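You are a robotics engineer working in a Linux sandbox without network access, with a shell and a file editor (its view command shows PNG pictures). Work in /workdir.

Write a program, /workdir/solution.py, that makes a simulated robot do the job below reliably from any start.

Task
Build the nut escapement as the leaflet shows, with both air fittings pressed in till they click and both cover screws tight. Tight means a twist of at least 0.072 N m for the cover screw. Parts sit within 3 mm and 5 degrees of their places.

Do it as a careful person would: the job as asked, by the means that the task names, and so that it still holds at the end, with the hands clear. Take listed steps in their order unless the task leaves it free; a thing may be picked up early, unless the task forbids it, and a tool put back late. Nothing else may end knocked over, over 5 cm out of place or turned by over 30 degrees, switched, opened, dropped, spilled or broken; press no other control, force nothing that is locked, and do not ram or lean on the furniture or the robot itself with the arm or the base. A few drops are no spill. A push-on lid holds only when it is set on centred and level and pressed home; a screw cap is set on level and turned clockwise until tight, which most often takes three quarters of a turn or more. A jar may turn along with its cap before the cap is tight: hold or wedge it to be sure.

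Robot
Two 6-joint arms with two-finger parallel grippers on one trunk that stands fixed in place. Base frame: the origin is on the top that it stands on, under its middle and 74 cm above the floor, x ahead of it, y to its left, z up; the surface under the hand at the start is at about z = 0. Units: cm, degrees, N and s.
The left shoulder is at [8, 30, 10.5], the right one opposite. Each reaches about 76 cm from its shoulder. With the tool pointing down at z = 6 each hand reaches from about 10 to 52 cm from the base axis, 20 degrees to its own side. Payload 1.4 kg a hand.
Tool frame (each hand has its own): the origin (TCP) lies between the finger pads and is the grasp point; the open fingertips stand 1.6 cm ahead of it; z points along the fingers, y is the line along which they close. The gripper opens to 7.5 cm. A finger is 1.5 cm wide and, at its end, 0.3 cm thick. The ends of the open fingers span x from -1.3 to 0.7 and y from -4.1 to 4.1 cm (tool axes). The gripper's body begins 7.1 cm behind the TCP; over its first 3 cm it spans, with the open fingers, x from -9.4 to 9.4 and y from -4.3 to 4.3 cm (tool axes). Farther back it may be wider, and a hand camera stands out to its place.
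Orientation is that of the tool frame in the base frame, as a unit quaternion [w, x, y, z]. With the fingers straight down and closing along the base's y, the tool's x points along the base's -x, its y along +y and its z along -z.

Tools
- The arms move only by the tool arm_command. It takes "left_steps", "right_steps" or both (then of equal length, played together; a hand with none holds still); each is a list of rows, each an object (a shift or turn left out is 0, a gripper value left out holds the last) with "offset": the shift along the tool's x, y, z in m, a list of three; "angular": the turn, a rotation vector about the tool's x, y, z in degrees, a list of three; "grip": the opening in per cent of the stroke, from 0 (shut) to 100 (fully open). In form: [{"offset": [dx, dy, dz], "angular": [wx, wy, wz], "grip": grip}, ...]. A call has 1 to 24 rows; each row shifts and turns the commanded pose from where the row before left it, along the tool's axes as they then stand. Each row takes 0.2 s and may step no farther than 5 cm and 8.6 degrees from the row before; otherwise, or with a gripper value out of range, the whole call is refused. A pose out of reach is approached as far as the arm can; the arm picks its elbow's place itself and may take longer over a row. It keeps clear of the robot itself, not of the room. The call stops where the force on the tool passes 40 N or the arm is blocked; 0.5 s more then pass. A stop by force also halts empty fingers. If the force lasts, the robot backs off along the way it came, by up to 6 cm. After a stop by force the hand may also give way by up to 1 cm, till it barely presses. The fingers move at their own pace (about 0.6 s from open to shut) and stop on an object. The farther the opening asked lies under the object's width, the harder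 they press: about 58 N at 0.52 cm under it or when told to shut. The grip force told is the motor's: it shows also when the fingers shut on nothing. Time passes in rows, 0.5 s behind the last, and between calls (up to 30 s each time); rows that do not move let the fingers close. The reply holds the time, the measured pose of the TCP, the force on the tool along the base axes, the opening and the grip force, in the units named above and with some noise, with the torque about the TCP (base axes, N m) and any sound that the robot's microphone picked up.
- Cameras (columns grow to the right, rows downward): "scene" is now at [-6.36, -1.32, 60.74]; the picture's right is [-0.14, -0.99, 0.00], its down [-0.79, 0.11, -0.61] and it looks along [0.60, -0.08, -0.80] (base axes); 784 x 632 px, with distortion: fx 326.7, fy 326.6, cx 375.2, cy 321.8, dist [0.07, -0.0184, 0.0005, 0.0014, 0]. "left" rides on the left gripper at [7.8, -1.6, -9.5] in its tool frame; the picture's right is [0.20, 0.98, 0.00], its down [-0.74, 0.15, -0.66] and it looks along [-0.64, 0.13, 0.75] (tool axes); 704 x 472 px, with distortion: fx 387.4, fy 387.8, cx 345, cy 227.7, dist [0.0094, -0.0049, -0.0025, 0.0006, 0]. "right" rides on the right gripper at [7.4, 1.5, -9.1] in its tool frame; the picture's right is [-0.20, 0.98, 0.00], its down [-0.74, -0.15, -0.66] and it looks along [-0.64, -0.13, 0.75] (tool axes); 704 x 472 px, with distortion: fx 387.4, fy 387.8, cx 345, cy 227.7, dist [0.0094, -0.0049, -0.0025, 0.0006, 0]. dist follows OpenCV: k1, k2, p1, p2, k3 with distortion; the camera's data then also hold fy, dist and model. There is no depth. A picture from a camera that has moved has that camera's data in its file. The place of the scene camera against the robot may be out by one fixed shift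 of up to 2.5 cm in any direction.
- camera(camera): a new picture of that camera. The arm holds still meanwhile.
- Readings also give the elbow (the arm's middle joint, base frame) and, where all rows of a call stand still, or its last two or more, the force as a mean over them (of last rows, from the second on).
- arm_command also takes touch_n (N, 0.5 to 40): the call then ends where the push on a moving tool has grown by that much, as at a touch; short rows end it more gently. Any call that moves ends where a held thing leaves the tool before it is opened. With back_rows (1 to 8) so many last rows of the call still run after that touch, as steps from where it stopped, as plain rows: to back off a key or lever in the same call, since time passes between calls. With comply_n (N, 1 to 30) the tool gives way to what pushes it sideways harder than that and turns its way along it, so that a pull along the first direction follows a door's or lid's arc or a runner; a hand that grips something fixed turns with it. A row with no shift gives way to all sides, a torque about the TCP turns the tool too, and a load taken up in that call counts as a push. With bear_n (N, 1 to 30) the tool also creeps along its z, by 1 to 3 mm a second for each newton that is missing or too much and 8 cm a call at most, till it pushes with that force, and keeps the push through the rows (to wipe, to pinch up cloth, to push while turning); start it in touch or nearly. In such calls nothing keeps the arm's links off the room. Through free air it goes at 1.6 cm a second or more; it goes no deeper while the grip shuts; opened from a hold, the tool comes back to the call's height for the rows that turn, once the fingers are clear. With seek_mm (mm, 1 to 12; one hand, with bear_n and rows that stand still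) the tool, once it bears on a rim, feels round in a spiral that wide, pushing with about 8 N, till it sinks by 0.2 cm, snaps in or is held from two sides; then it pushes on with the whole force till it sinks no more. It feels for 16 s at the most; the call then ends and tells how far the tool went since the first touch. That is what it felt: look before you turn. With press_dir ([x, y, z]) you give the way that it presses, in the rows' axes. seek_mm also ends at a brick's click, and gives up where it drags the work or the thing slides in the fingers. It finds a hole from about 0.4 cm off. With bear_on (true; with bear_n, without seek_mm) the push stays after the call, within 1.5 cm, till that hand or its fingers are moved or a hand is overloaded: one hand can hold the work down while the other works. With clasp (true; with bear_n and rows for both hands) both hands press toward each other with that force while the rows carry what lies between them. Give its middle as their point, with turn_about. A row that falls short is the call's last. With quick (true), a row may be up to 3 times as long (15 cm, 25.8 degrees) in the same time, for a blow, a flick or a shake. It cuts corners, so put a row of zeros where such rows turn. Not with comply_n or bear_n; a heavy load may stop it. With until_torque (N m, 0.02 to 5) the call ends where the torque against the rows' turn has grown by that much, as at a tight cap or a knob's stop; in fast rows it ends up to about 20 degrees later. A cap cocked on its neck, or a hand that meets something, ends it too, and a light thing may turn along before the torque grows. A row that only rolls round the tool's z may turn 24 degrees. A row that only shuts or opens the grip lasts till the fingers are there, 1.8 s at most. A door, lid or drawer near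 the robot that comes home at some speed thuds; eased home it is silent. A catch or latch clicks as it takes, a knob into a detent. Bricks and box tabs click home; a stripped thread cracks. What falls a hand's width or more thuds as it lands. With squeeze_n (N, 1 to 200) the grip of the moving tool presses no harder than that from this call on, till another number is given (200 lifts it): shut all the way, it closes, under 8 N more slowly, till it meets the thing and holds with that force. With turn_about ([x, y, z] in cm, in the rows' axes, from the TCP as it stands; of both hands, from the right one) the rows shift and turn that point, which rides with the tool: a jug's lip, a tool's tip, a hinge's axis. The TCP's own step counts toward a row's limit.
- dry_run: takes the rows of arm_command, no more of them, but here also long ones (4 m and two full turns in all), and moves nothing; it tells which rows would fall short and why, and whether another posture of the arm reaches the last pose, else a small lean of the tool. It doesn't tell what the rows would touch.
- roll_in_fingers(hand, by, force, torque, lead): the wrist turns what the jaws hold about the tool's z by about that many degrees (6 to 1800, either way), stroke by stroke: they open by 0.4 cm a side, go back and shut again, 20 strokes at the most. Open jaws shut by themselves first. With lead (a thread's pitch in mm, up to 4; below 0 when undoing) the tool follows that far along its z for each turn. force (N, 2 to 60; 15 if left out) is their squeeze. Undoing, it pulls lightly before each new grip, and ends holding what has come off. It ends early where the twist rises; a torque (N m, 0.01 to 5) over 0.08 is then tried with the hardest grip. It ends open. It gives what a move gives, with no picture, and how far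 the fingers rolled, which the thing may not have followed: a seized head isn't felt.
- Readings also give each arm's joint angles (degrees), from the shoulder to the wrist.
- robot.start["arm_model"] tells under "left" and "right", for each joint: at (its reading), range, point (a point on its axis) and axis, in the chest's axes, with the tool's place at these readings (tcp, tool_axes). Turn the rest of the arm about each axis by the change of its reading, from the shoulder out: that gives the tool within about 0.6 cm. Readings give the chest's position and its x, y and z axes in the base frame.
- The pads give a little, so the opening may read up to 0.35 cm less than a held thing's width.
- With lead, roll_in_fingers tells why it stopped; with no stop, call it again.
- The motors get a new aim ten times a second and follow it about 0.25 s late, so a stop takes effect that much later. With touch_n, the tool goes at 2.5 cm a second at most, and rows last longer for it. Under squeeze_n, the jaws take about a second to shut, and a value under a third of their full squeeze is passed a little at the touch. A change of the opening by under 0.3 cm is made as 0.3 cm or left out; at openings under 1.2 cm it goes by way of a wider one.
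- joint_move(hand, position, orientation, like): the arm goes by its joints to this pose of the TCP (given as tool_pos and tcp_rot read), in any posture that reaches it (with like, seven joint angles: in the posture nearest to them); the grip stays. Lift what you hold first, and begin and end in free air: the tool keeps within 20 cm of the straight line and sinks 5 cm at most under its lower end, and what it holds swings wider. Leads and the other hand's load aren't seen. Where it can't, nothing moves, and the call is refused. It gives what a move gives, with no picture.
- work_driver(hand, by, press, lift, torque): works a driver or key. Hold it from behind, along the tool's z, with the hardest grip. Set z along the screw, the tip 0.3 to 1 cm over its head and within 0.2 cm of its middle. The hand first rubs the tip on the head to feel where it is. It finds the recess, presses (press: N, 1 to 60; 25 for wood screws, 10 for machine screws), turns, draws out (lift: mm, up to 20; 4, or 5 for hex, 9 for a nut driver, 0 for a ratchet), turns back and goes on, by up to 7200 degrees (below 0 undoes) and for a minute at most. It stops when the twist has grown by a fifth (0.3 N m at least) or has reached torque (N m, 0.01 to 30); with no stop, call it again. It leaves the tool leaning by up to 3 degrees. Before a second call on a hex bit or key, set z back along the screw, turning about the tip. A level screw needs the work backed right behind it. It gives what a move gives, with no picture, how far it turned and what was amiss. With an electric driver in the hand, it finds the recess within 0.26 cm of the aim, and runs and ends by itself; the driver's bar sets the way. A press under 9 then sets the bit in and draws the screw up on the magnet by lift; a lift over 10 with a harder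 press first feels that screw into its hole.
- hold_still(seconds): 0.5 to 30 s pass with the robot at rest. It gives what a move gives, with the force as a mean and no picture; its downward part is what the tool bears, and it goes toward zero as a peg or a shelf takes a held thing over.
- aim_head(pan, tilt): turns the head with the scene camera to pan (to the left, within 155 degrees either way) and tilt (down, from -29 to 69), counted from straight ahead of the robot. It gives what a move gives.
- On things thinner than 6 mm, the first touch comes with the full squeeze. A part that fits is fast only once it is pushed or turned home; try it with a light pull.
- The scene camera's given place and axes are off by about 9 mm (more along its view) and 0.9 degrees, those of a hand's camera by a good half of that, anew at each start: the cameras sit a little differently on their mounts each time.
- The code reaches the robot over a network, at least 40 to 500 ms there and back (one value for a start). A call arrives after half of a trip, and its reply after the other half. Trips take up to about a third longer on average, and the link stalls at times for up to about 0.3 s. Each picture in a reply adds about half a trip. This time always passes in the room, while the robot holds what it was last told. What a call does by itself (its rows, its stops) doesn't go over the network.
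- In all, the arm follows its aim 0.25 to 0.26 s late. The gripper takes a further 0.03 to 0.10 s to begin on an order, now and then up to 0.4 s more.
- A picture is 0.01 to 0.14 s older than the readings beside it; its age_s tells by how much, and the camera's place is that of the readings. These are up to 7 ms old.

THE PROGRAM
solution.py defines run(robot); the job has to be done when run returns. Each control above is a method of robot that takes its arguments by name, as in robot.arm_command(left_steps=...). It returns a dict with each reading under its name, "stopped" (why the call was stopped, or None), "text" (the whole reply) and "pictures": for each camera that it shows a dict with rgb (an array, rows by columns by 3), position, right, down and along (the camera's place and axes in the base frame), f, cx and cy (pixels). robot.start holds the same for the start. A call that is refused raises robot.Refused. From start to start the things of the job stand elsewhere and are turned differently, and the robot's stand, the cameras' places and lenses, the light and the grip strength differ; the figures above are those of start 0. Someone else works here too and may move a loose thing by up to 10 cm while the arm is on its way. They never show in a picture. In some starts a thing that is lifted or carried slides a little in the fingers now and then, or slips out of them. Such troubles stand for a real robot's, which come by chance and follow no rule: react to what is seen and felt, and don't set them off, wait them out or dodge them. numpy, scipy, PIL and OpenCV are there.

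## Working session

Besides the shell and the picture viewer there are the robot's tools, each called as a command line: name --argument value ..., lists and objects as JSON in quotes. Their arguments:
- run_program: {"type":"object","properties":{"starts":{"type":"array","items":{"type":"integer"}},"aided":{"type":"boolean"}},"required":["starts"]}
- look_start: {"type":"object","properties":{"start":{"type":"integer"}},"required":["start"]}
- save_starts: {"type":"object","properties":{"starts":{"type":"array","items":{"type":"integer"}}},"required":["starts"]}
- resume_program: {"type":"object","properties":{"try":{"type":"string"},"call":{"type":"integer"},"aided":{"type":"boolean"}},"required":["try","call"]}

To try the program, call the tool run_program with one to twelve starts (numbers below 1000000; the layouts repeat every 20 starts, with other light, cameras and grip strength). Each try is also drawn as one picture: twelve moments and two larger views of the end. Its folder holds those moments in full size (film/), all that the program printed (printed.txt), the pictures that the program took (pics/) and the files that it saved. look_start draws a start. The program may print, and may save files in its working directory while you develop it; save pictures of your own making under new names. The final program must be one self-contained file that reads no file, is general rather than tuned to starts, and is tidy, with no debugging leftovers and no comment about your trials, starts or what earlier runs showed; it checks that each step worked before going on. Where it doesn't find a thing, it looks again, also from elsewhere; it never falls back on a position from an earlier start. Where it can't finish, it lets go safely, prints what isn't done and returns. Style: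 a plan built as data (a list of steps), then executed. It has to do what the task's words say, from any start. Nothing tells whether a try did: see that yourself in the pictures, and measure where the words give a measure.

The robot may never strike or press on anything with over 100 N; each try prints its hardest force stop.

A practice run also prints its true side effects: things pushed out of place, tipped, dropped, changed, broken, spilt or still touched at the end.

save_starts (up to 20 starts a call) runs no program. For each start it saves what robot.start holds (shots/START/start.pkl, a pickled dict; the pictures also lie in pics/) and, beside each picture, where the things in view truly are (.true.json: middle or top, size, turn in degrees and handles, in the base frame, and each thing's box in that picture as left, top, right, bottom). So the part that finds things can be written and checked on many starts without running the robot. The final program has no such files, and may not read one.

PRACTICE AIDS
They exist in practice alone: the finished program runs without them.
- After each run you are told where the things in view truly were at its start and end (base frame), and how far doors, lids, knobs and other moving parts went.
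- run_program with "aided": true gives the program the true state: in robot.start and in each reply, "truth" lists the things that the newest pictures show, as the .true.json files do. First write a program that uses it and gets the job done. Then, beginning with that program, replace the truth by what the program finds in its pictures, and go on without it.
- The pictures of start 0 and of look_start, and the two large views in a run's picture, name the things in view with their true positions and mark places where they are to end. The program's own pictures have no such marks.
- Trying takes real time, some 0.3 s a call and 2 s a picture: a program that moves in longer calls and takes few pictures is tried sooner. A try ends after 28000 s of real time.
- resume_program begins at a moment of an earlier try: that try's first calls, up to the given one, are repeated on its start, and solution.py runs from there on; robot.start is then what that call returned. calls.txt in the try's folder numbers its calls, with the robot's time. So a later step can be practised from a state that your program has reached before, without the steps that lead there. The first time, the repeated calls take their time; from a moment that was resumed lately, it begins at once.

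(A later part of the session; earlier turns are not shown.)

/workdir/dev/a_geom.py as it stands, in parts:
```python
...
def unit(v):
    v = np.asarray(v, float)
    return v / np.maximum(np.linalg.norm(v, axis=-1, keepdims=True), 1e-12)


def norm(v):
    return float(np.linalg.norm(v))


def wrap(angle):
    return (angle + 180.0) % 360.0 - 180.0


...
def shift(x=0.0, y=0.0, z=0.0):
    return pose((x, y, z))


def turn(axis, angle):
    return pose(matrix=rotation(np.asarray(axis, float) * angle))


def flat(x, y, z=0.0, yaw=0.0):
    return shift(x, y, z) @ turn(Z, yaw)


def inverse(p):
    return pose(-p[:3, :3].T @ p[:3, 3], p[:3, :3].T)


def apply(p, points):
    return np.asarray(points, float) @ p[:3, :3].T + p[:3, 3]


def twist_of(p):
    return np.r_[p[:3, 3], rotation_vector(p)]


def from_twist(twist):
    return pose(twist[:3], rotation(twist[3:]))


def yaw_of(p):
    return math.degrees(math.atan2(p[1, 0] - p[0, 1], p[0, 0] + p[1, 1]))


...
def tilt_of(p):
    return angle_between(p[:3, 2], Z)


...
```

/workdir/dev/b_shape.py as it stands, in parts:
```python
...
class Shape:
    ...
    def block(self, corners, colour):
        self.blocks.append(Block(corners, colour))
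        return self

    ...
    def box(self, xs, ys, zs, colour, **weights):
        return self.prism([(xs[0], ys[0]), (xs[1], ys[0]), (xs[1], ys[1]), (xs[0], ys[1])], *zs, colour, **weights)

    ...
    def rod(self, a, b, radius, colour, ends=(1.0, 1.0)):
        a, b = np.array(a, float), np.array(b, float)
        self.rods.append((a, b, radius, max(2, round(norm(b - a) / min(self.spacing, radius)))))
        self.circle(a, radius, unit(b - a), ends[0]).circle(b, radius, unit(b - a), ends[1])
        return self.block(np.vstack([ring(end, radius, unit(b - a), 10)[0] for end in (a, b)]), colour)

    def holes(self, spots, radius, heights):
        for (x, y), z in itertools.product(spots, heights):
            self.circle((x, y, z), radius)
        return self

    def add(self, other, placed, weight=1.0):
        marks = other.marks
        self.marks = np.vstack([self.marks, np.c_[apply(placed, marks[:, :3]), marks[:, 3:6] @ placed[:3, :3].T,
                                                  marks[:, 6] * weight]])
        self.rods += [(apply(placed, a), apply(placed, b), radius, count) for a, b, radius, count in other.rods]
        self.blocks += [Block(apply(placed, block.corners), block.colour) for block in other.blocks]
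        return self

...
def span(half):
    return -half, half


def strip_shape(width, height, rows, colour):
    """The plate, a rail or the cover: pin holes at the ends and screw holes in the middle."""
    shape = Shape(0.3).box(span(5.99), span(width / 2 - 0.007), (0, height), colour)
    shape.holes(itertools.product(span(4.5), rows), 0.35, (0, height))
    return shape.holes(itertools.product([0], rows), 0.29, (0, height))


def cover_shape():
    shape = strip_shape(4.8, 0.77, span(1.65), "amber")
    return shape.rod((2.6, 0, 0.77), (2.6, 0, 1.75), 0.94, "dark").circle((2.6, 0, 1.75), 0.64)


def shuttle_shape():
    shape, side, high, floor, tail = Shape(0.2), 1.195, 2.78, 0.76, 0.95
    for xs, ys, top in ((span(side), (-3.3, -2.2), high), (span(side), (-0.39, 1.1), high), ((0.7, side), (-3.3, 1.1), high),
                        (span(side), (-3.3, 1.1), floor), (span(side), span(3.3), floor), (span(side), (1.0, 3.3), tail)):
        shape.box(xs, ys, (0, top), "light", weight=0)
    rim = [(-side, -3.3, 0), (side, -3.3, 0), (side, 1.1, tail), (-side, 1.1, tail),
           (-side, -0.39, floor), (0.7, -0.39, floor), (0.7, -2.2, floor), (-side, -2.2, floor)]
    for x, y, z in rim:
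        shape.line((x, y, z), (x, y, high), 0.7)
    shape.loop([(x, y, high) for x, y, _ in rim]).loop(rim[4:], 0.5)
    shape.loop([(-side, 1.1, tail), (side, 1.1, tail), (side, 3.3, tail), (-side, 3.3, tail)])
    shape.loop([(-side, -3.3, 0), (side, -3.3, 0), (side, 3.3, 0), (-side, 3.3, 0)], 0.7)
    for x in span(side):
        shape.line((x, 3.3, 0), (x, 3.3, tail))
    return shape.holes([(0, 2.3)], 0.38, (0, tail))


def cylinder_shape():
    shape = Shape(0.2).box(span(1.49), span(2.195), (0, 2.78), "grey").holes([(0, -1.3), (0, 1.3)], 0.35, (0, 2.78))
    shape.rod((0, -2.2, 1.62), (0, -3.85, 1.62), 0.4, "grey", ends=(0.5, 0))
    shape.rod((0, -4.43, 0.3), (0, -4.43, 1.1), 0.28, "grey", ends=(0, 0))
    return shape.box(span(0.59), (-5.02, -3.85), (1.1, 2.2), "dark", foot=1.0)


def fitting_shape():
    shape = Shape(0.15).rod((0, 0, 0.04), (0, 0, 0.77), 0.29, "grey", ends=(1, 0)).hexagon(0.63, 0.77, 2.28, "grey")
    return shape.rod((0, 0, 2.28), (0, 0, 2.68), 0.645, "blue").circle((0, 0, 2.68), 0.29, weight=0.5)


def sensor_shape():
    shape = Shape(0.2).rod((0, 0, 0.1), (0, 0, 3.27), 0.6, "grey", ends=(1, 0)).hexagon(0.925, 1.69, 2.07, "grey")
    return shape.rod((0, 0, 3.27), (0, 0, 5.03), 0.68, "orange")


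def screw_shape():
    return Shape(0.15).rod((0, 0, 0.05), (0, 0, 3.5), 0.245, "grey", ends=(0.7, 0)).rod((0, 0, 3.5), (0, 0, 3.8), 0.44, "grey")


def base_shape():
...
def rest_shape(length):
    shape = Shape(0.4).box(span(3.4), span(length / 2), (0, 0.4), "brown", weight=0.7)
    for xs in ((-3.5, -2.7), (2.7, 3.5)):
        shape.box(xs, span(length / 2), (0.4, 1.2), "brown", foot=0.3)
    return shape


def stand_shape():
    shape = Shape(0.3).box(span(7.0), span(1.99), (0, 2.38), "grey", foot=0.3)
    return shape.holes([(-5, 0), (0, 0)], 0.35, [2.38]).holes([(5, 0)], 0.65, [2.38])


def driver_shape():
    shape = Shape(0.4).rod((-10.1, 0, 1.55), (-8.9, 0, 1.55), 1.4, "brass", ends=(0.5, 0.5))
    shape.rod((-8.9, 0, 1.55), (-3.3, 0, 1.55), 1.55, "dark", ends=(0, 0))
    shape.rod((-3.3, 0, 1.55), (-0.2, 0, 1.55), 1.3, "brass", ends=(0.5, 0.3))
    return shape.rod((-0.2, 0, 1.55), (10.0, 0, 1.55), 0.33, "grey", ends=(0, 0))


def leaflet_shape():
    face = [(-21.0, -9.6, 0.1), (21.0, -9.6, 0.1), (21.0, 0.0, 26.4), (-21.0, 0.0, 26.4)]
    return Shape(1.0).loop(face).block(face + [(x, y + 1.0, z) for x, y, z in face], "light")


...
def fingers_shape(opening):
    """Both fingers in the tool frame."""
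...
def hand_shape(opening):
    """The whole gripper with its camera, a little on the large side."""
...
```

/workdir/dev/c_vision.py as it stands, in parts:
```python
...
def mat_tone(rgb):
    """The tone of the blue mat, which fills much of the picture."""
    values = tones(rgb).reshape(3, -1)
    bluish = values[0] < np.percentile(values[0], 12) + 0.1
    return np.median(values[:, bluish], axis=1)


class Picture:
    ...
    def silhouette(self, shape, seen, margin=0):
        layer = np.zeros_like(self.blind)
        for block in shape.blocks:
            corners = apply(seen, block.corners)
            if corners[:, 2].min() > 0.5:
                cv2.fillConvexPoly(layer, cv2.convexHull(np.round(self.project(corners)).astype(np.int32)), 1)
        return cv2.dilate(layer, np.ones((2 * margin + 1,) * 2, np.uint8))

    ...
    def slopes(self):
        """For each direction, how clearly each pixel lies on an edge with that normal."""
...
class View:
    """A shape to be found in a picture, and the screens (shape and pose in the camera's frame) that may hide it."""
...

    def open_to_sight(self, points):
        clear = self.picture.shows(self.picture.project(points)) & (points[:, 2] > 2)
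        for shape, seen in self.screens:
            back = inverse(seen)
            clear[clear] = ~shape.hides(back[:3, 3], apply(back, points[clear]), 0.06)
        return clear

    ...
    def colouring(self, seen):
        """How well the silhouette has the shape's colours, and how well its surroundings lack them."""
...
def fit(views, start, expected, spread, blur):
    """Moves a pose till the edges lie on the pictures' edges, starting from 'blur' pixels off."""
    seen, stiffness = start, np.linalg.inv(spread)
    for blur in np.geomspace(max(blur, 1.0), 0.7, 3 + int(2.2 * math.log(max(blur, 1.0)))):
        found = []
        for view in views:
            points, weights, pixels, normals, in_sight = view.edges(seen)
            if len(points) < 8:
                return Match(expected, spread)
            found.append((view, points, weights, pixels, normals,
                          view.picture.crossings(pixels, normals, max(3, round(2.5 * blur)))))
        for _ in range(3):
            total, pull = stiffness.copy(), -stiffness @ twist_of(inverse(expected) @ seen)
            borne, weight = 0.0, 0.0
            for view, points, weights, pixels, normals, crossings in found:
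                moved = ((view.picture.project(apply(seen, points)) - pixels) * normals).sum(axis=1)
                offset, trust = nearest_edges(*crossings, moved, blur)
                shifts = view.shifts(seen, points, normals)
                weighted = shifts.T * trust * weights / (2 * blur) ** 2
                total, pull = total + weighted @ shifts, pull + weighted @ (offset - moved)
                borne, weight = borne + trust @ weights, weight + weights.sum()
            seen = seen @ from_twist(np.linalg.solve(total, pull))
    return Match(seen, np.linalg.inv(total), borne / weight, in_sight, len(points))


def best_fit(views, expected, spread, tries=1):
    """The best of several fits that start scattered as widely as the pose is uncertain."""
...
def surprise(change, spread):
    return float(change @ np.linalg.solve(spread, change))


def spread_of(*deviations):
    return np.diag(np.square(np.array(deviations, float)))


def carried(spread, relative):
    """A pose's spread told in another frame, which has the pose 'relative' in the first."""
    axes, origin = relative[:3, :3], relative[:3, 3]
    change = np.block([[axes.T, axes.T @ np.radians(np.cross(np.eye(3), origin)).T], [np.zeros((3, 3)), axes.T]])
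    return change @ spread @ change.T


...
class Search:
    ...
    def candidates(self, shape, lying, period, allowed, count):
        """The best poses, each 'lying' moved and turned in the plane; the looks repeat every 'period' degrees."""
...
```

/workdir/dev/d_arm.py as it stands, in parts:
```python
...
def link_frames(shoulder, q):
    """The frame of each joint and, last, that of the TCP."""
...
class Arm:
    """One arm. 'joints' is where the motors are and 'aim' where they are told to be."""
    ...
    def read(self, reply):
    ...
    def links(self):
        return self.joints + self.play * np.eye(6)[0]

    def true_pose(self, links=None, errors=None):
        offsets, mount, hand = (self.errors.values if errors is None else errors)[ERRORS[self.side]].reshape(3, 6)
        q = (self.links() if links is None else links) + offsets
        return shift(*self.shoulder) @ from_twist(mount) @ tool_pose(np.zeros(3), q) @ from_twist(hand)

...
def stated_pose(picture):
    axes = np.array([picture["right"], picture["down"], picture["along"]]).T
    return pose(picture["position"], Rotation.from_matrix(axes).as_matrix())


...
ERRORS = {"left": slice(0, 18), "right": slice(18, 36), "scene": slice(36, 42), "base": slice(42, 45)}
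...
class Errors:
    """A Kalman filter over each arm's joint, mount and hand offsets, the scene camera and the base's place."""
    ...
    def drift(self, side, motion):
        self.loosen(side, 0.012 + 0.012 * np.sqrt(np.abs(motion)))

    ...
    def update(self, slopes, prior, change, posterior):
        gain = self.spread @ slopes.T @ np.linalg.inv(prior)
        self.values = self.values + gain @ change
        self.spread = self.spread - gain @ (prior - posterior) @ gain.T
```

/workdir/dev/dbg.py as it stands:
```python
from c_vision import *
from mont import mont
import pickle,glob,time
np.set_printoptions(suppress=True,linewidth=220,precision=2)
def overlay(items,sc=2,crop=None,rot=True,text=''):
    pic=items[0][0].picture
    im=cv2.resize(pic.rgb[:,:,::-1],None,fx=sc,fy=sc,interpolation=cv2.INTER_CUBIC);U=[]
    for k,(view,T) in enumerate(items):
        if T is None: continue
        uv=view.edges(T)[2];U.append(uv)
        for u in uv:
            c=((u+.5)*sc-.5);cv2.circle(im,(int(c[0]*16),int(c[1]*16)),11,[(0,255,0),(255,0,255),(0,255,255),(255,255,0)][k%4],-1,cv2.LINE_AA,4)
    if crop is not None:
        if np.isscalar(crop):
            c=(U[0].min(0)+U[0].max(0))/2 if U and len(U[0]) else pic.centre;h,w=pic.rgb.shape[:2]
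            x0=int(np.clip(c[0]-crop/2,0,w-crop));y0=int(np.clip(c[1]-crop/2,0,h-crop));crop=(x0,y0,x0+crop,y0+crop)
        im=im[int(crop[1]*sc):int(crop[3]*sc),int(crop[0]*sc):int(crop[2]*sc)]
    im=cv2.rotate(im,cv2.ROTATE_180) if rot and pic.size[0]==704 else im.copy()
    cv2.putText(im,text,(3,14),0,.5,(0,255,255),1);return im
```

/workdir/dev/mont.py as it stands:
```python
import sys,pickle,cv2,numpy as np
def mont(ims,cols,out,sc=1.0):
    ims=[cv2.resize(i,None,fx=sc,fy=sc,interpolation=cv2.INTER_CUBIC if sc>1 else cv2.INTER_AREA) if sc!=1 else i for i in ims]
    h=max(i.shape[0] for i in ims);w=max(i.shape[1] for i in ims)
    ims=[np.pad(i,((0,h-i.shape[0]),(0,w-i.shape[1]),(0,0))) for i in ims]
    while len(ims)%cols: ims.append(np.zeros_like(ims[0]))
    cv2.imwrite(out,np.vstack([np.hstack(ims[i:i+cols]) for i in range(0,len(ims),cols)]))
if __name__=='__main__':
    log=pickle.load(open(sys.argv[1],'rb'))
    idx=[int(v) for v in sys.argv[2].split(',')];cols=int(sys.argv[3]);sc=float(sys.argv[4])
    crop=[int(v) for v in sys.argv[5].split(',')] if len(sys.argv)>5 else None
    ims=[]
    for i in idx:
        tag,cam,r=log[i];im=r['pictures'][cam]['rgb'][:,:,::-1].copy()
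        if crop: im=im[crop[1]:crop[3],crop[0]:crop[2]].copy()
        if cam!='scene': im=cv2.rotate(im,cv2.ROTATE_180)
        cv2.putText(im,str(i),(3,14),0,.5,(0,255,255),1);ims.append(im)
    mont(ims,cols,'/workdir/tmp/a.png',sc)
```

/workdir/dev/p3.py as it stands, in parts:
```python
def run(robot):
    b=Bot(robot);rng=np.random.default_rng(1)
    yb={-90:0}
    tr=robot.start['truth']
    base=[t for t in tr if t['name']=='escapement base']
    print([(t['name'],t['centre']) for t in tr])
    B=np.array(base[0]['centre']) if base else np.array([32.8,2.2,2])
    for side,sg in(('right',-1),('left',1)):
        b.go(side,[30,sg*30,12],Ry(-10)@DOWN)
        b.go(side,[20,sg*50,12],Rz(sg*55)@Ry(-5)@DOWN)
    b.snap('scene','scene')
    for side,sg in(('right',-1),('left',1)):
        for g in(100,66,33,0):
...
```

View /workdir/tmp/a.png

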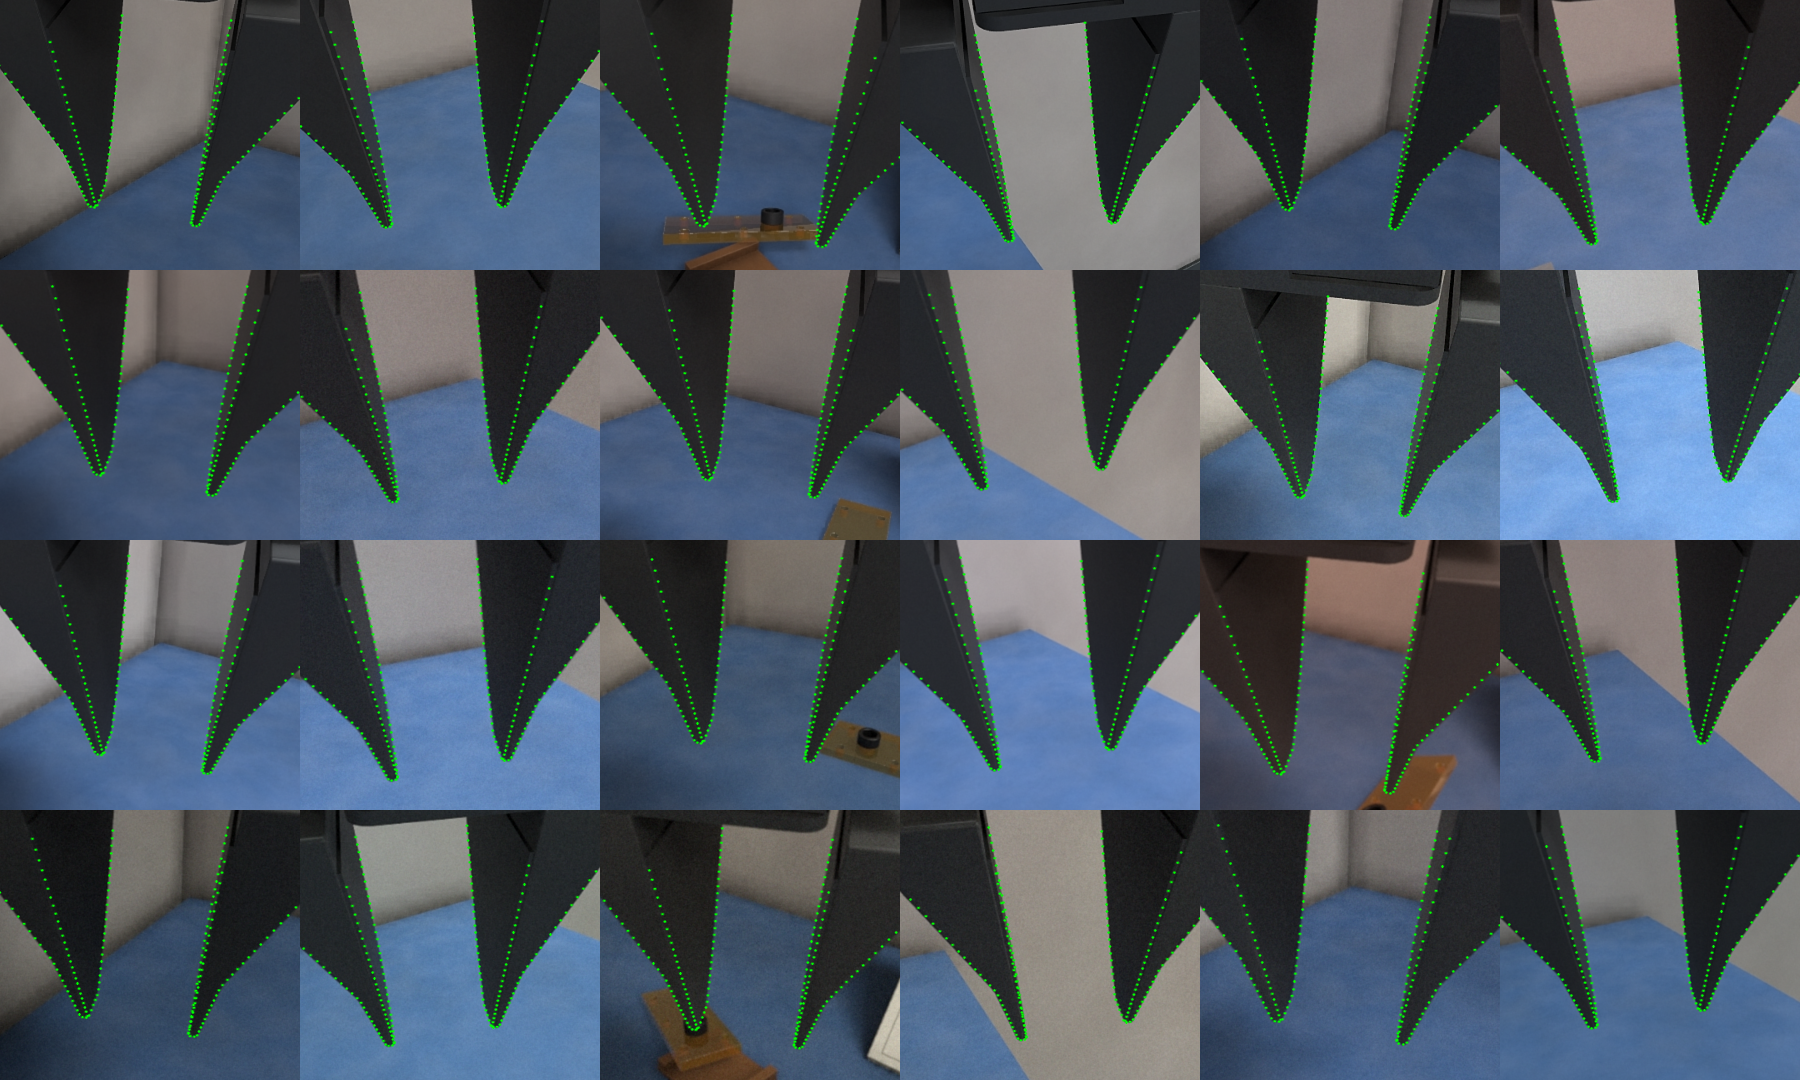

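```bash
cd /workdir/dev; python3 - <<'E'
import re
t=open('b_shape.py').read()
t=t.replace('''def shuttle_shape():''','''def guide_shape():
    return Shape(0.2).box(span(0.993), span(2.99), (0, 1.78), "red").holes([(0, -2), (0, 2)], 0.35, (0, 1.78))


def shuttle_shape():''')
t=t.replace('''def driver_shape():''','''def holder_shape():
    return Shape(0.3).box(span(4.5), span(1.99), (0, 2.58), "dark", foot=0.3)


def driver_shape():''')
open('b_shape.py','w').write(t)
E
cat > e_world.py <<'E'
from c_vision import *
from d_arm import *


# ---------------------------------------------------------------------------
# The things of the job
# ---------------------------------------------------------------------------

UPRIGHT, ON_REST = np.eye(4), shift(z=1.2)
LEVEL = spread_of(0.6, 0.6, 0.025, 0.15, 0.15, 6.0)
LOOSE = spread_of(0.6, 0.6, 0.6, 6.0, 6.0, 6.0)
FIXED = spread_of(0.03, 0.03, 0.03, 0.1, 0.1, 0.08)


def lying(shape, tipped):
    return shift(z=-apply(tipped, shape.corners)[:, 2].min()) @ tipped


class Thing:
    """'period' is the turn about its own z that changes nothing, and 'stances' are the ways it is likely to lie."""

    def __init__(self, name, shape, period, stances=(UPRIGHT,)):
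        self.name, self.shape, self.period, self.stances = name, shape, period, stances
        self.pose, self.fitted = None, False

    @property
    def middle(self):
        return apply(self.pose, self.shape.middle)


def make_things():
    """Large and boldly coloured things come first, so that they can't be taken for the small ones."""
    rail, fitting, screw = strip_shape(1.5, 0.97, [0], "grey"), fitting_shape(), screw_shape()
    on_side = [lying(fitting, turn(X, 88))]
    things = [Thing("base", base_shape(), 360),
              Thing("leaflet", leaflet_shape(), 360),
              Thing("guide", guide_shape(), 180),
              Thing("plate", strip_shape(4.8, 0.77, span(1.65), "brass"), 180, (ON_REST, UPRIGHT)),
              Thing("stand", stand_shape(), 360),
              Thing("driver", driver_shape(), 360),
              Thing("first rail", rail, 180, (ON_REST, UPRIGHT)),
              Thing("second rail", rail, 180, (ON_REST, UPRIGHT)),
              Thing("cover", cover_shape(), 360, (UPRIGHT, ON_REST)),
              Thing("plate rest", rest_shape(15.0), 180),
              Thing("cover rest", rest_shape(6.0), 180),
              Thing("holder", holder_shape(), 180),
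              Thing("shuttle", shuttle_shape(), 360),
              Thing("cylinder", cylinder_shape(), 360),
              Thing("sensor", sensor_shape(), 60),
              Thing("first fitting", fitting, 60, on_side),
              Thing("second fitting", fitting, 60, on_side),
              Thing("first screw", screw, 10, [shift(z=0.45)]),
              Thing("second screw", screw, 10, [shift(z=0.45)])]
    return {thing.name: thing for thing in things}


def arm_shape(arm):
    """The links of an arm in the base frame, on the large side."""
    joints = [frame[:3, 3] for frame in link_frames(arm.shoulder, arm.links())]
    shape = Shape().add(hand_shape(round(arm.opening, 1)), arm.true_pose())
    shape.rod(arm.shoulder * (1, 1, 0), arm.shoulder + 5 * Z, 6.0, "dark")
    for a, b, radius in zip(joints[1:4], joints[2:5], (5.0, 5.5, 4.5)):
        shape.rod(a - 3 * unit(b - a), b + 4 * unit(b - a), radius, "dark")
    return shape


# ---------------------------------------------------------------------------
# Keeping track of where the things are
# ---------------------------------------------------------------------------

GRIPPER_BODY_ROW = 385


class Shot:
    """A picture from an arm's camera or, with no arm, from the scene camera."""

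    def __init__(self, data, mat, errors, arm=None):
        self.picture, self.errors, self.arm, self.stated = Picture(data, mat), errors, arm, stated_pose(data)
        if arm:
            self.links = arm.links()
            self.picture.blind = self.picture.silhouette(fingers_shape(round(arm.opening, 2)), inverse(arm.camera), 3)
            self.picture.blind[GRIPPER_BODY_ROW:] = 1

    def camera(self, values=None):
        values = self.errors.values if values is None else values
        if self.arm:
            return self.arm.true_pose(self.links, values) @ self.arm.camera
        return self.stated @ from_twist(values[ERRORS["scene"]])


class Sighting:
    """The fit of a shape that should lie at the guess, give or take the freedom and the camera's errors."""

    def __init__(self, shot, view, guess, freedom, tries=1, slopes=None):
        self.shot, self.view = shot, view
        self.expected = inverse(shot.camera()) @ guess
        self.slopes = shot.errors.slopes(lambda values: inverse(shot.camera(values)) @ guess) if slopes is None else slopes
        self.prior = self.slopes @ shot.errors.spread @ self.slopes.T + freedom
        self.match = best_fit([view], self.expected, self.prior, tries)
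        self.change = twist_of(inverse(self.expected) @ self.match.seen)
        self.inner, self.outer = view.colouring(self.match.seen)
        self.score = 0.55 * self.match.support + 0.33 * self.inner + 0.12 * self.outer

    @property
    def pose(self):
        return self.shot.camera() @ self.match.seen

    def teach(self):
        self.shot.errors.update(self.slopes, self.prior, self.change, self.match.spread)


def planar(freedom, placed):
    """A spread that is told along the table's axes, in the axes of a thing placed so."""
    return carried(freedom, pose(matrix=placed[:3, :3]))


class World:
    def __init__(self, robot):
        self.robot, self.errors, self.things = robot, Errors(), make_things()
        self.arms = [Arm(robot, side, self.errors) for side in ("left", "right")]
        self.base, self.base_guess = self.things["base"], None
        self.mats = {name: mat_tone(data["rgb"]) for name, data in robot.start["pictures"].items()}

    def known(self, *without):
        return [thing for thing in self.things.values() if thing.pose is not None and thing not in without]

    def view(self, shot, thing, placed):
        back = inverse(shot.camera())
        eye, middle = shot.camera()[:3, 3], apply(placed, thing.shape.middle)
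        screens = [(other.shape, back @ other.pose) for other in self.known(thing)
                   if norm(np.cross(other.middle - eye, unit(middle - eye))) < other.shape.radius + thing.shape.radius]
        return View(shot.picture, thing.shape, screens)

    def taken(self, shot, *without):
        back = inverse(shot.camera())
        layers = [shot.picture.silhouette(thing.shape, back @ thing.pose, 1) for thing in self.known(*without)]
        return np.max(layers + [shot.picture.blind], axis=0)

    def search(self, shot, thing, allowed, count=4):
        """The sightings of a thing anywhere on the allowed part of the table, the best first."""
        search, sightings = Search(shot.picture, shot.camera(), self.taken(shot, thing)), []
        for stance in thing.stances:
            period = thing.period if tilt_of(stance) < 45 else 360
            for guess in search.candidates(thing.shape, stance, period, allowed, count):
                sightings.append(Sighting(shot, self.view(shot, thing, guess), guess, planar(LEVEL, guess)))
        return sorted(sightings, key=lambda sighting: -sighting.score)
E
cat > mock.py <<'E'
from dbg import *
from e_world import *
LOGS=sorted(glob.glob('/workdir/runs/00[67]_start*/log.pkl'))
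class Rob:
    def __init__(s,start): s.start=start
TN={'base':'escapement base','leaflet':'leaflet','guide':'red guide','plate':'brass wear plate','stand':'fitting stand','driver':'bench screwdriver','rail':'track rail','cover':'amber cover','plate rest':'plate rest','cover rest':'cover rest','holder':'screw holder','shuttle':'white shuttle','cylinder':'air cylinder','sensor':'orange sensor','fitting':'air fitting','screw':'cover screw'}
def tname(n): return TN[n.replace('first ','').replace('second ','')]
def load(p):
    d=pickle.load(open(p,'rb'));w=World(Rob(d['start']));L=d['log']
    for k,a in enumerate(w.arms):
        views=[]
        for e in L[3*k:3*k+3]:
            pic=Picture(e['pic'],w.mats[a.side]);pic.blind[385:]=1
            views.append(View(pic,fingers_shape(e['joints'][a.side][2])))
        exp=inverse(a.camera)
        a.camera=inverse(best_fit(views,exp,carried(spread_of(.35,.35,.9,.6,.6,.6),exp),6).seen)
    return d,w
def shot_of(w,e):
    for a in w.arms:
        q,pl,op=e['joints'][a.side];a.errors.drift(a.side,q-a.joints);a.joints,a.play,a.opening=q,pl,op
    arm={'left':w.arms[0],'right':w.arms[1]}.get(e['cam'])
    s=Shot(e['pic'],w.mats[e['cam']],w.errors,arm)
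    if not arm:
        for a in w.arms: s.picture.blind|=s.picture.silhouette(arm_shape(a),inverse(s.camera()),3)
    return s
def terr(d,thing,P=None):
    P=thing.pose if P is None else P
    c=apply(P,thing.shape.middle);T=[t for t in d['truth'] if t['name']==tname(thing.name)]
    if not T: return np.full(3,np.nan),np.nan
    t=min(T,key=lambda t:norm(c-t['centre']))
    per=thing.period
    return c-t['centre'],wrap((yaw_of(P)-t['yaw'])*360/per)*per/360
E
cat > t13.py <<'E'
from mock import *
import sys
ims=[]
for p in LOGS[int(sys.argv[1]):int(sys.argv[2])]:
    d,w=load(p);L=d['log'];sh=shot_of(w,L[6]);items=[];print(p)
    def allowed(s,m): return 4-m<s[0]<68+m and abs(s[1])<60+m
    for th in w.things.values():
        if 'screw' in th.name: continue
        t0=time.time();S=w.search(sh,th,allowed)
        if not S: print(th.name,'none');continue
        s=S[0]
        if th.name=='base': s.teach()
        th.pose=s.pose;e,y=terr(d,th)
        print('%-14s'%th.name,e,'%6.1f'%y,'sup %.2f in %.2f out %.2f vis %.2f'%(s.match.support,s.inner,s.outer,s.match.in_sight),np.array([x.score for x in S[:4]]),'%.1fs'%(time.time()-t0))
        items.append((s.view,s.match.seen))
    im=overlay(items,2)
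    b=cv2.resize(sh.picture.blind,None,fx=2,fy=2);im[b>0]//=2
    ims.append(im[200:1100])
mont(ims,1,'/workdir/tmp/a.png')
E
python3 t13.py 0 1
```

```text
/workdir/runs/006_start20/log.pkl
base           [-1.15  1.52 -0.1 ]    0.4 sup 0.93 in 0.96 out 0.98 vis 1.00 [0.94 0.67 0.66 0.63] 3.5s
leaflet        [-0.8   0.13 -0.11]  141.7 sup 0.77 in 0.90 out 0.25 vis 1.00 [0.75 0.73 0.73 0.64] 1.6s
guide          [-0.96  1.38  0.  ]    0.9 sup 0.95 in 0.85 out 0.99 vis 1.00 [0.93] 0.3s
plate          [-0.85  1.6  -0.87]    0.8 sup 0.95 in 0.91 out 0.99 vis 1.00 [0.94 0.93 0.72 0.71] 0.5s
stand          [-0.92  1.46 -0.04]    0.4 sup 0.95 in 0.90 out 0.97 vis 1.00 [0.94 0.94 0.93 0.93] 1.6s
driver         [-1.7   1.28  0.04]   -2.3 sup 0.90 in 0.76 out 0.99 vis 0.97 [0.86 0.69 0.61 0.36] 2.2s
first rail     [-0.56  1.72 -1.09]    1.0 sup 0.93 in 0.94 out 0.94 vis 1.00 [0.94 0.93 0.93 0.92] 2.0s
second rail    [-0.61  1.71 -1.05]    1.0 sup 0.94 in 0.92 out 0.93 vis 1.00 [0.93 0.93 0.78 0.78] 2.4s
cover          [-1.47  1.36  0.1 ]    1.0 sup 0.73 in 0.79 out 0.97 vis 1.00 [0.78 0.78 0.68 0.68] 3.5s
plate rest     [15.42 11.21 -0.1 ]   83.9 sup 0.55 in 0.42 out 0.96 vis 0.86 [0.56 0.54 0.49 0.36] 0.4s
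cover rest     [-16.62  -4.38  -0.15]    4.7 sup 0.90 in 0.89 out 0.76 vis 0.39 [0.88 0.74 0.73 0.67] 0.3s
holder         [-1.03  1.5  -0.02]    0.4 sup 0.93 in 0.77 out 0.98 vis 1.00 [0.88 0.87 0.73 0.71] 1.2s
shuttle        [-1.15  1.4  -0.01]    0.6 sup 0.92 in 0.93 out 0.99 vis 1.00 [0.93 0.77 0.72 0.65] 1.6s
cylinder       [-0.73  1.23 -0.13]    0.9 sup 0.92 in 0.85 out 0.98 vis 1.00 [0.9  0.81 0.8  0.75] 2.4s
sensor         [-0.93  1.49 -0.04]   28.2 sup 0.91 in 0.42 out 0.99 vis 1.00 [0.76 0.23 0.15 0.12] 0.8s
first fitting  [-1.09  1.26 -0.03]   25.9 sup 0.89 in 0.80 out 1.00 vis 1.00 [0.87 0.8  0.77 0.74] 1.0s
second fitting [ 2.12 16.62 -0.01]   16.5 sup 0.85 in 0.79 out 0.62 vis 0.95 [0.8  0.77 0.75 0.74] 0.9s
```

View /workdir/tmp/a.png

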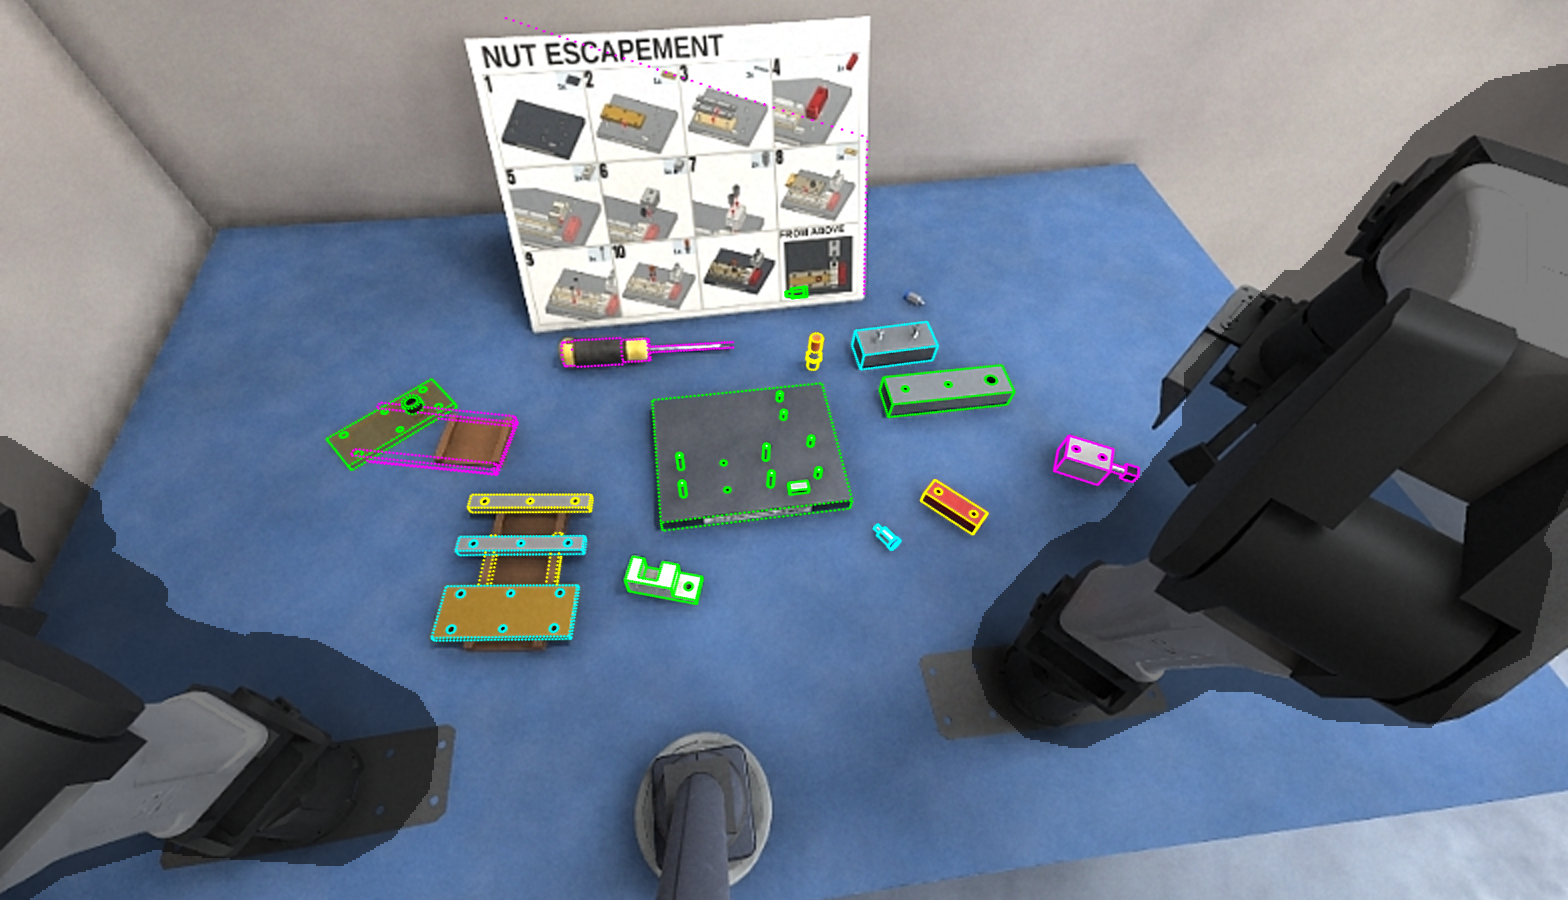

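```bash
cd /workdir/dev; python3 - <<'E'
t=open('c_vision.py').read()
a=t.index('def carried');b=t.index('# ------',a)
t=t[:a]+'''def carrier(relative):
    """What a small change of one frame does to another, which has the pose 'relative' in the first."""
    axes, origin = relative[:3, :3], relative[:3, 3]
    return np.block([[axes.T, axes.T @ np.radians(np.cross(np.eye(3), origin)).T], [np.zeros((3, 3)), axes.T]])


def carried(spread, relative):
    return carrier(relative) @ spread @ carrier(relative).T


'''+t[b:]
open('c_vision.py','w').write(t)
t=open('e_world.py').read()
a=t.index('class Shot');
t=t[:a]+'''class Shot:
    """A picture from an arm's camera or, with no arm, from the scene camera."""

    def __init__(self, data, mat, errors, arm=None):
        self.picture, self.errors, self.arm, self.stated = Picture(data, mat), errors, arm, stated_pose(data)
        if arm:
            self.links = arm.links()
            self.picture.blind = self.picture.silhouette(fingers_shape(round(arm.opening, 2)), inverse(arm.camera), 3)
            self.picture.blind[GRIPPER_BODY_ROW:] = 1
        self.slopes = errors.slopes(self.camera)

    def camera(self, values=None):
        values = self.errors.values if values is None else values
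        if self.arm:
            return self.arm.true_pose(self.links, values) @ self.arm.camera
        return self.stated @ from_twist(values[ERRORS["scene"]])


class Sighting:
    """The fit of a shape that should lie at the guess, give or take the freedom and the errors."""

    def __init__(self, shot, view, guess, freedom, tries=1, start=None, is_base=False):
        self.shot, self.view, back = shot, view, inverse(shot.camera())
        self.expected = back @ guess
        self.slopes = -carrier(self.expected) @ shot.slopes
        if is_base:
            self.slopes[:, ERRORS["base"]] = np.eye(6)[:, [0, 1, 5]]
        self.prior = self.slopes @ shot.errors.spread @ self.slopes.T + freedom
        if start is None:
            self.match = best_fit([view], self.expected, self.prior, tries)
        else:
            self.match = fit([view], back @ start, self.expected, self.prior, 0.5 * view.scale(back @ start))
        self.change = twist_of(inverse(self.expected) @ self.match.seen)
        self.inner, self.outer = view.colouring(self.match.seen)
        self.score = 0.55 * self.match.support + 0.33 * self.inner + 0.12 * self.outer

    @property
    def pose(self):
        return self.shot.camera() @ self.match.seen

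    def teach(self):
        self.shot.errors.update(self.slopes, self.prior, self.change, self.match.spread)


def planar(freedom, placed):
    """A spread that is told along the table's axes, in the axes of a thing placed so."""
    return carried(freedom, pose(matrix=placed[:3, :3]))


class World:
    def __init__(self, robot):
        self.robot, self.errors, self.things = robot, Errors(), make_things()
        self.arms = [Arm(robot, side, self.errors) for side in ("left", "right")]
        self.base, self.base_anchor = self.things["base"], None
        self.mats = {name: mat_tone(data["rgb"]) for name, data in robot.start["pictures"].items()}

    def known(self, *without):
        return [thing for thing in self.things.values() if thing.pose is not None and thing not in without]

    def view(self, shot, thing, placed):
        back = inverse(shot.camera())
        eye, middle = shot.camera()[:3, 3], apply(placed, thing.shape.middle)
        screens = [(other.shape, back @ other.pose) for other in self.known(thing)
                   if norm(np.cross(other.middle - eye, unit(middle - eye))) < other.shape.radius + thing.shape.radius]
        return View(shot.picture, thing.shape, screens)

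    def taken(self, shot, *without):
        back = inverse(shot.camera())
        layers = [shot.picture.silhouette(thing.shape, back @ thing.pose, 1) for thing in self.known(*without)]
        return np.max(layers + [shot.picture.blind], axis=0)

    def search(self, shot, thing, allowed, count=4):
        """The sightings of a thing anywhere on the allowed part of the table, the best first."""
        search, ranked = Search(shot.picture, shot.camera(), self.taken(shot, thing)), []
        for rank, stance in enumerate(thing.stances):
            period = thing.period if tilt_of(stance) < 45 else 360
            for guess in search.candidates(thing.shape, stance, period, allowed, count):
                sighting = Sighting(shot, self.view(shot, thing, guess), guess, planar(LEVEL, guess), start=guess)
                ranked.append((0.03 * rank - sighting.score - 0.1 * sighting.match.in_sight, len(ranked), sighting))
        return [sighting for _, _, sighting in sorted(ranked)]

    def base_guess(self):
        x, y, yaw = self.errors.values[ERRORS["base"]]
        return self.base_anchor @ flat(x, y, yaw=yaw)

    def sight_base(self, shot, start=None):
        guess = self.base_guess()
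        return Sighting(shot, self.view(shot, self.base, guess), guess, FIXED, 1, start, is_base=True)
'''
open('e_world.py','w').write(t)
t=open('c_vision.py').read()
t=t.replace('''    def open_to_sight(self''','''    def scale(self, seen):
        """Pixels to the centimetre."""
        return self.picture.focal[0] / norm(apply(seen, self.shape.middle))

    def open_to_sight(self''')
open('c_vision.py','w').write(t)
E
cat >> mock.py <<'E'
def allowed(s,m): return 4-m<s[0]<68+m and abs(s[1])<60+m
def calib(d,w,verbose=False,items=None):
    L=d['log'];sh=shot_of(w,L[6]);s=w.search(sh,w.base,allowed)[0]
    w.base_anchor=flat(*s.pose[:2,3],yaw=yaw_of(s.pose));s=w.sight_base(sh,s.pose);s.teach();seen=set()
    for e in L:
        if e['tag']!='base': continue
        h=shot_of(w,e);t0=time.time();G=w.base_guess()
        if e['cam'] not in seen:
            C=Search(h.picture,h.camera(),h.picture.blind).candidates(w.base.shape,UPRIGHT,360,lambda s,m:norm(s[:2]-G[:2,3])<9+m,4)
            s=max((w.sight_base(h,c) for c in C+[None]),key=lambda s:s.score);seen.add(e['cam'])
        else: s=w.sight_base(h)
        if verbose: print(e['cam'],'chg',s.change,'surp %.1f'%surprise(s.change,s.prior),'sup %.2f in %.2f out %.2f vis %.2f'%(s.match.support,s.inner,s.outer,s.match.in_sight),'sd',np.sqrt(np.diag(s.match.spread)).round(3).tolist(),'%.1fs'%(time.time()-t0))
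        s.teach()
        if items is not None: items.append(overlay([(s.view,s.match.seen)],1))
    w.base.pose=w.base_guess()
    return sh
E
cat > t14.py <<'E'
from mock import *
import sys
ims=[]
for p in LOGS[int(sys.argv[1]):int(sys.argv[2])]:
    d,w=load(p);print(p);calib(d,w,True,ims);print(terr(d,w.base));print(w.errors.values[:18],w.errors.values[36:42])
mont(ims[:12],3,'/workdir/tmp/a.png',.8)
E
python3 t14.py 0 4
```

```text
/workdir/runs/006_start20/log.pkl
left chg [-0.29  1.51 -0.13 -3.63  0.32 -2.13] surp 7.8 sup 0.88 in 0.96 out 0.96 vis 0.86 sd [0.009, 0.012, 0.016, 0.108, 0.111, 0.06] 1.4s
left chg [-0.03 -0.22  0.1  -0.4   0.86 -0.29] surp 10.5 sup 0.93 in 0.81 out 0.97 vis 0.88 sd [0.011, 0.007, 0.015, 0.119, 0.101, 0.056] 0.1s
left chg [-0.06 -0.22  0.03 -0.28 -0.05  0.15] surp 22.1 sup 0.92 in 0.93 out 0.94 vis 0.85 sd [0.008, 0.01, 0.013, 0.082, 0.076, 0.047] 0.0s
right chg [-0.48 -1.19  0.67  4.14  2.05 -1.3 ] surp 20.1 sup 0.88 in 0.97 out 0.97 vis 0.89 sd [0.009, 0.008, 0.015, 0.139, 0.096, 0.052] 1.5s
right chg [-0.37 -0.07  0.16  0.63  1.14 -0.06] surp 15.6 sup 0.93 in 0.99 out 0.97 vis 0.80 sd [0.008, 0.007, 0.014, 0.107, 0.104, 0.051] 0.1s
right chg [-0.14  0.02  0.08  0.09  0.28  0.03] surp 11.3 sup 0.87 in 0.99 out 0.97 vis 0.81 sd [0.007, 0.008, 0.014, 0.094, 0.09, 0.047] 0.0s
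(array([-0.38,  0.2 , -0.11]), -0.20296704046205605)
[-1.29 -0.31  0.67 -2.71 -2.87 -2.6  -0.86 -0.07 -0.06 -0.02 -0.45 -0.14  0.03 -0.01  0.16 -0.41 -0.19 -0.09] [ 0.12 -0.7   1.65 -0.23  1.07 -0.18]
/workdir/runs/006_start33/log.pkl
left chg [-0.31  0.97  0.07 -0.84  0.69 -2.89] surp 2.4 sup 0.85 in 0.98 out 0.97 vis 0.78 sd [0.01, 0.007, 0.015, 0.132, 0.102, 0.055] 1.5s
left chg [-0.15 -0.09  0.   -0.57  0.06 -0.06] surp 1.8 sup 0.90 in 0.79 out 0.96 vis 0.79 sd [0.014, 0.006, 0.016, 0.114, 0.096, 0.045] 0.1s
left chg [-0.06  0.08  0.01  0.13  0.03  0.04] surp 4.5 sup 0.89 in 0.91 out 0.97 vis 0.86 sd [0.005, 0.008, 0.012, 0.087, 0.087, 0.049] 0.0s
(array([ 0.36, -0.25, -0.11]), -0.7069366966719599)
[ 0.03 -0.07  0.1  -1.26  0.57 -1.96 -0.13  0.01 -0.03  0.13 -0.02  0.01 -0.05  0.    0.01 -0.2   0.06 -0.08] [ 0.06 -0.94  1.08 -0.8   0.69  0.44]
/workdir/runs/007_start21/log.pkl
left chg [-2.75  1.92  0.03 -1.67  1.39  0.12] surp 4.6 sup 0.88 in 0.94 out 0.97 vis 0.86 sd [0.008, 0.012, 0.016, 0.107, 0.109, 0.059] 1.3s
left chg [-0.06 -0.13 -0.07 -0.31  0.78 -0.11] surp 2.7 sup 0.91 in 0.73 out 0.97 vis 0.87 sd [0.01, 0.007, 0.015, 0.117, 0.101, 0.057] 0.1s
left chg [-0.03 -0.09  0.03  0.01 -0.03 -0.23] surp 6.0 sup 0.91 in 0.92 out 0.94 vis 0.83 sd [0.008, 0.01, 0.013, 0.083, 0.076, 0.046] 0.0s
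right chg [-0.86 -1.01  0.25  0.66  1.6  -1.08] surp 3.3 sup 0.84 in 0.98 out 0.98 vis 0.86 sd [0.01, 0.008, 0.017, 0.15, 0.106, 0.056] 1.3s
right chg [-0.19 -0.03  0.01  0.37  0.6  -0.06] surp 1.9 sup 0.91 in 0.95 out 0.97 vis 0.77 sd [0.009, 0.008, 0.016, 0.113, 0.112, 0.055] 0.1s
right chg [-0.07 -0.05 -0.03 -0.03  0.18 -0.01] surp 4.9 sup 0.84 in 0.99 out 0.97 vis 0.77 sd [0.007, 0.008, 0.014, 0.098, 0.092, 0.051] 0.0s
(array([ 0.06, -0.45, -0.11]), 0.014180568776112068)
[-1.22  0.06  0.16 -2.65 -0.43 -0.86 -0.42  0.   -0.03  0.09 -0.06 -0.14  0.03 -0.01  0.05 -0.31 -0.1   0.01] [-1.55 -0.5   1.79 -0.67  0.43  0.33]
/workdir/runs/007_start22/log.pkl
left chg [ 1.93  0.88  0.43 -1.51 -3.21  2.33] surp 4.2 sup 0.84 in 0.98 out 0.96 vis 0.76 sd [0.007, 0.01, 0.014, 0.104, 0.095, 0.055] 1.5s
left chg [-0.13 -0.15 -0.06 -0.2   0.57 -0.21] surp 2.9 sup 0.88 in 0.82 out 0.97 vis 0.89 sd [0.008, 0.009, 0.015, 0.133, 0.11, 0.067] 0.1s
left chg [-0.06 -0.1  -0.   -0.04  0.14  0.09] surp 5.2 sup 0.90 in 0.90 out 0.97 vis 0.82 sd [0.008, 0.008, 0.015, 0.099, 0.093, 0.048] 0.1s
right chg [ 1.33  0.61  0.23 -1.02 -0.82 -2.48] surp 3.0 sup 0.85 in 0.98 out 0.97 vis 0.86 sd [0.009, 0.008, 0.016, 0.143, 0.103, 0.052] 1.5s
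right chg [-0.32 -0.21  0.02 -0.4   0.45  0.22] surp 6.4 sup 0.90 in 0.97 out 0.97 vis 0.89 sd [0.009, 0.009, 0.015, 0.103, 0.106, 0.048] 0.1s
right chg [ 0.    0.12  0.01  0.14 -0.   -0.14] surp 6.0 sup 0.84 in 0.99 out 0.97 vis 0.82 sd [0.007, 0.009, 0.014, 0.096, 0.086, 0.049] 0.0s
(array([-0.15,  0.68, -0.11]), 1.6478269819164097)
[-0.31  0.06  0.57  0.55 -2.38  1.67  0.13  0.02 -0.01  0.24 -0.18 -0.04  0.01  0.03 -0.01 -0.23 -0.18 -0.03] [ 0.89 -0.7   1.53 -0.18 -0.72 -0.27]/workdir/dev/c_vision.py:131: RuntimeWarning: Mean of empty slice.
  return rows[keep, :3], rows[keep, 6], pixels[keep], unit(run[keep])[:, ::-1] * (-1, 1), float(keep.mean())
numpy/_core/_methods.py:144: RuntimeWarning: invalid value encountered in scalar divide
  ret = ret.dtype.type(ret / rcount)
```

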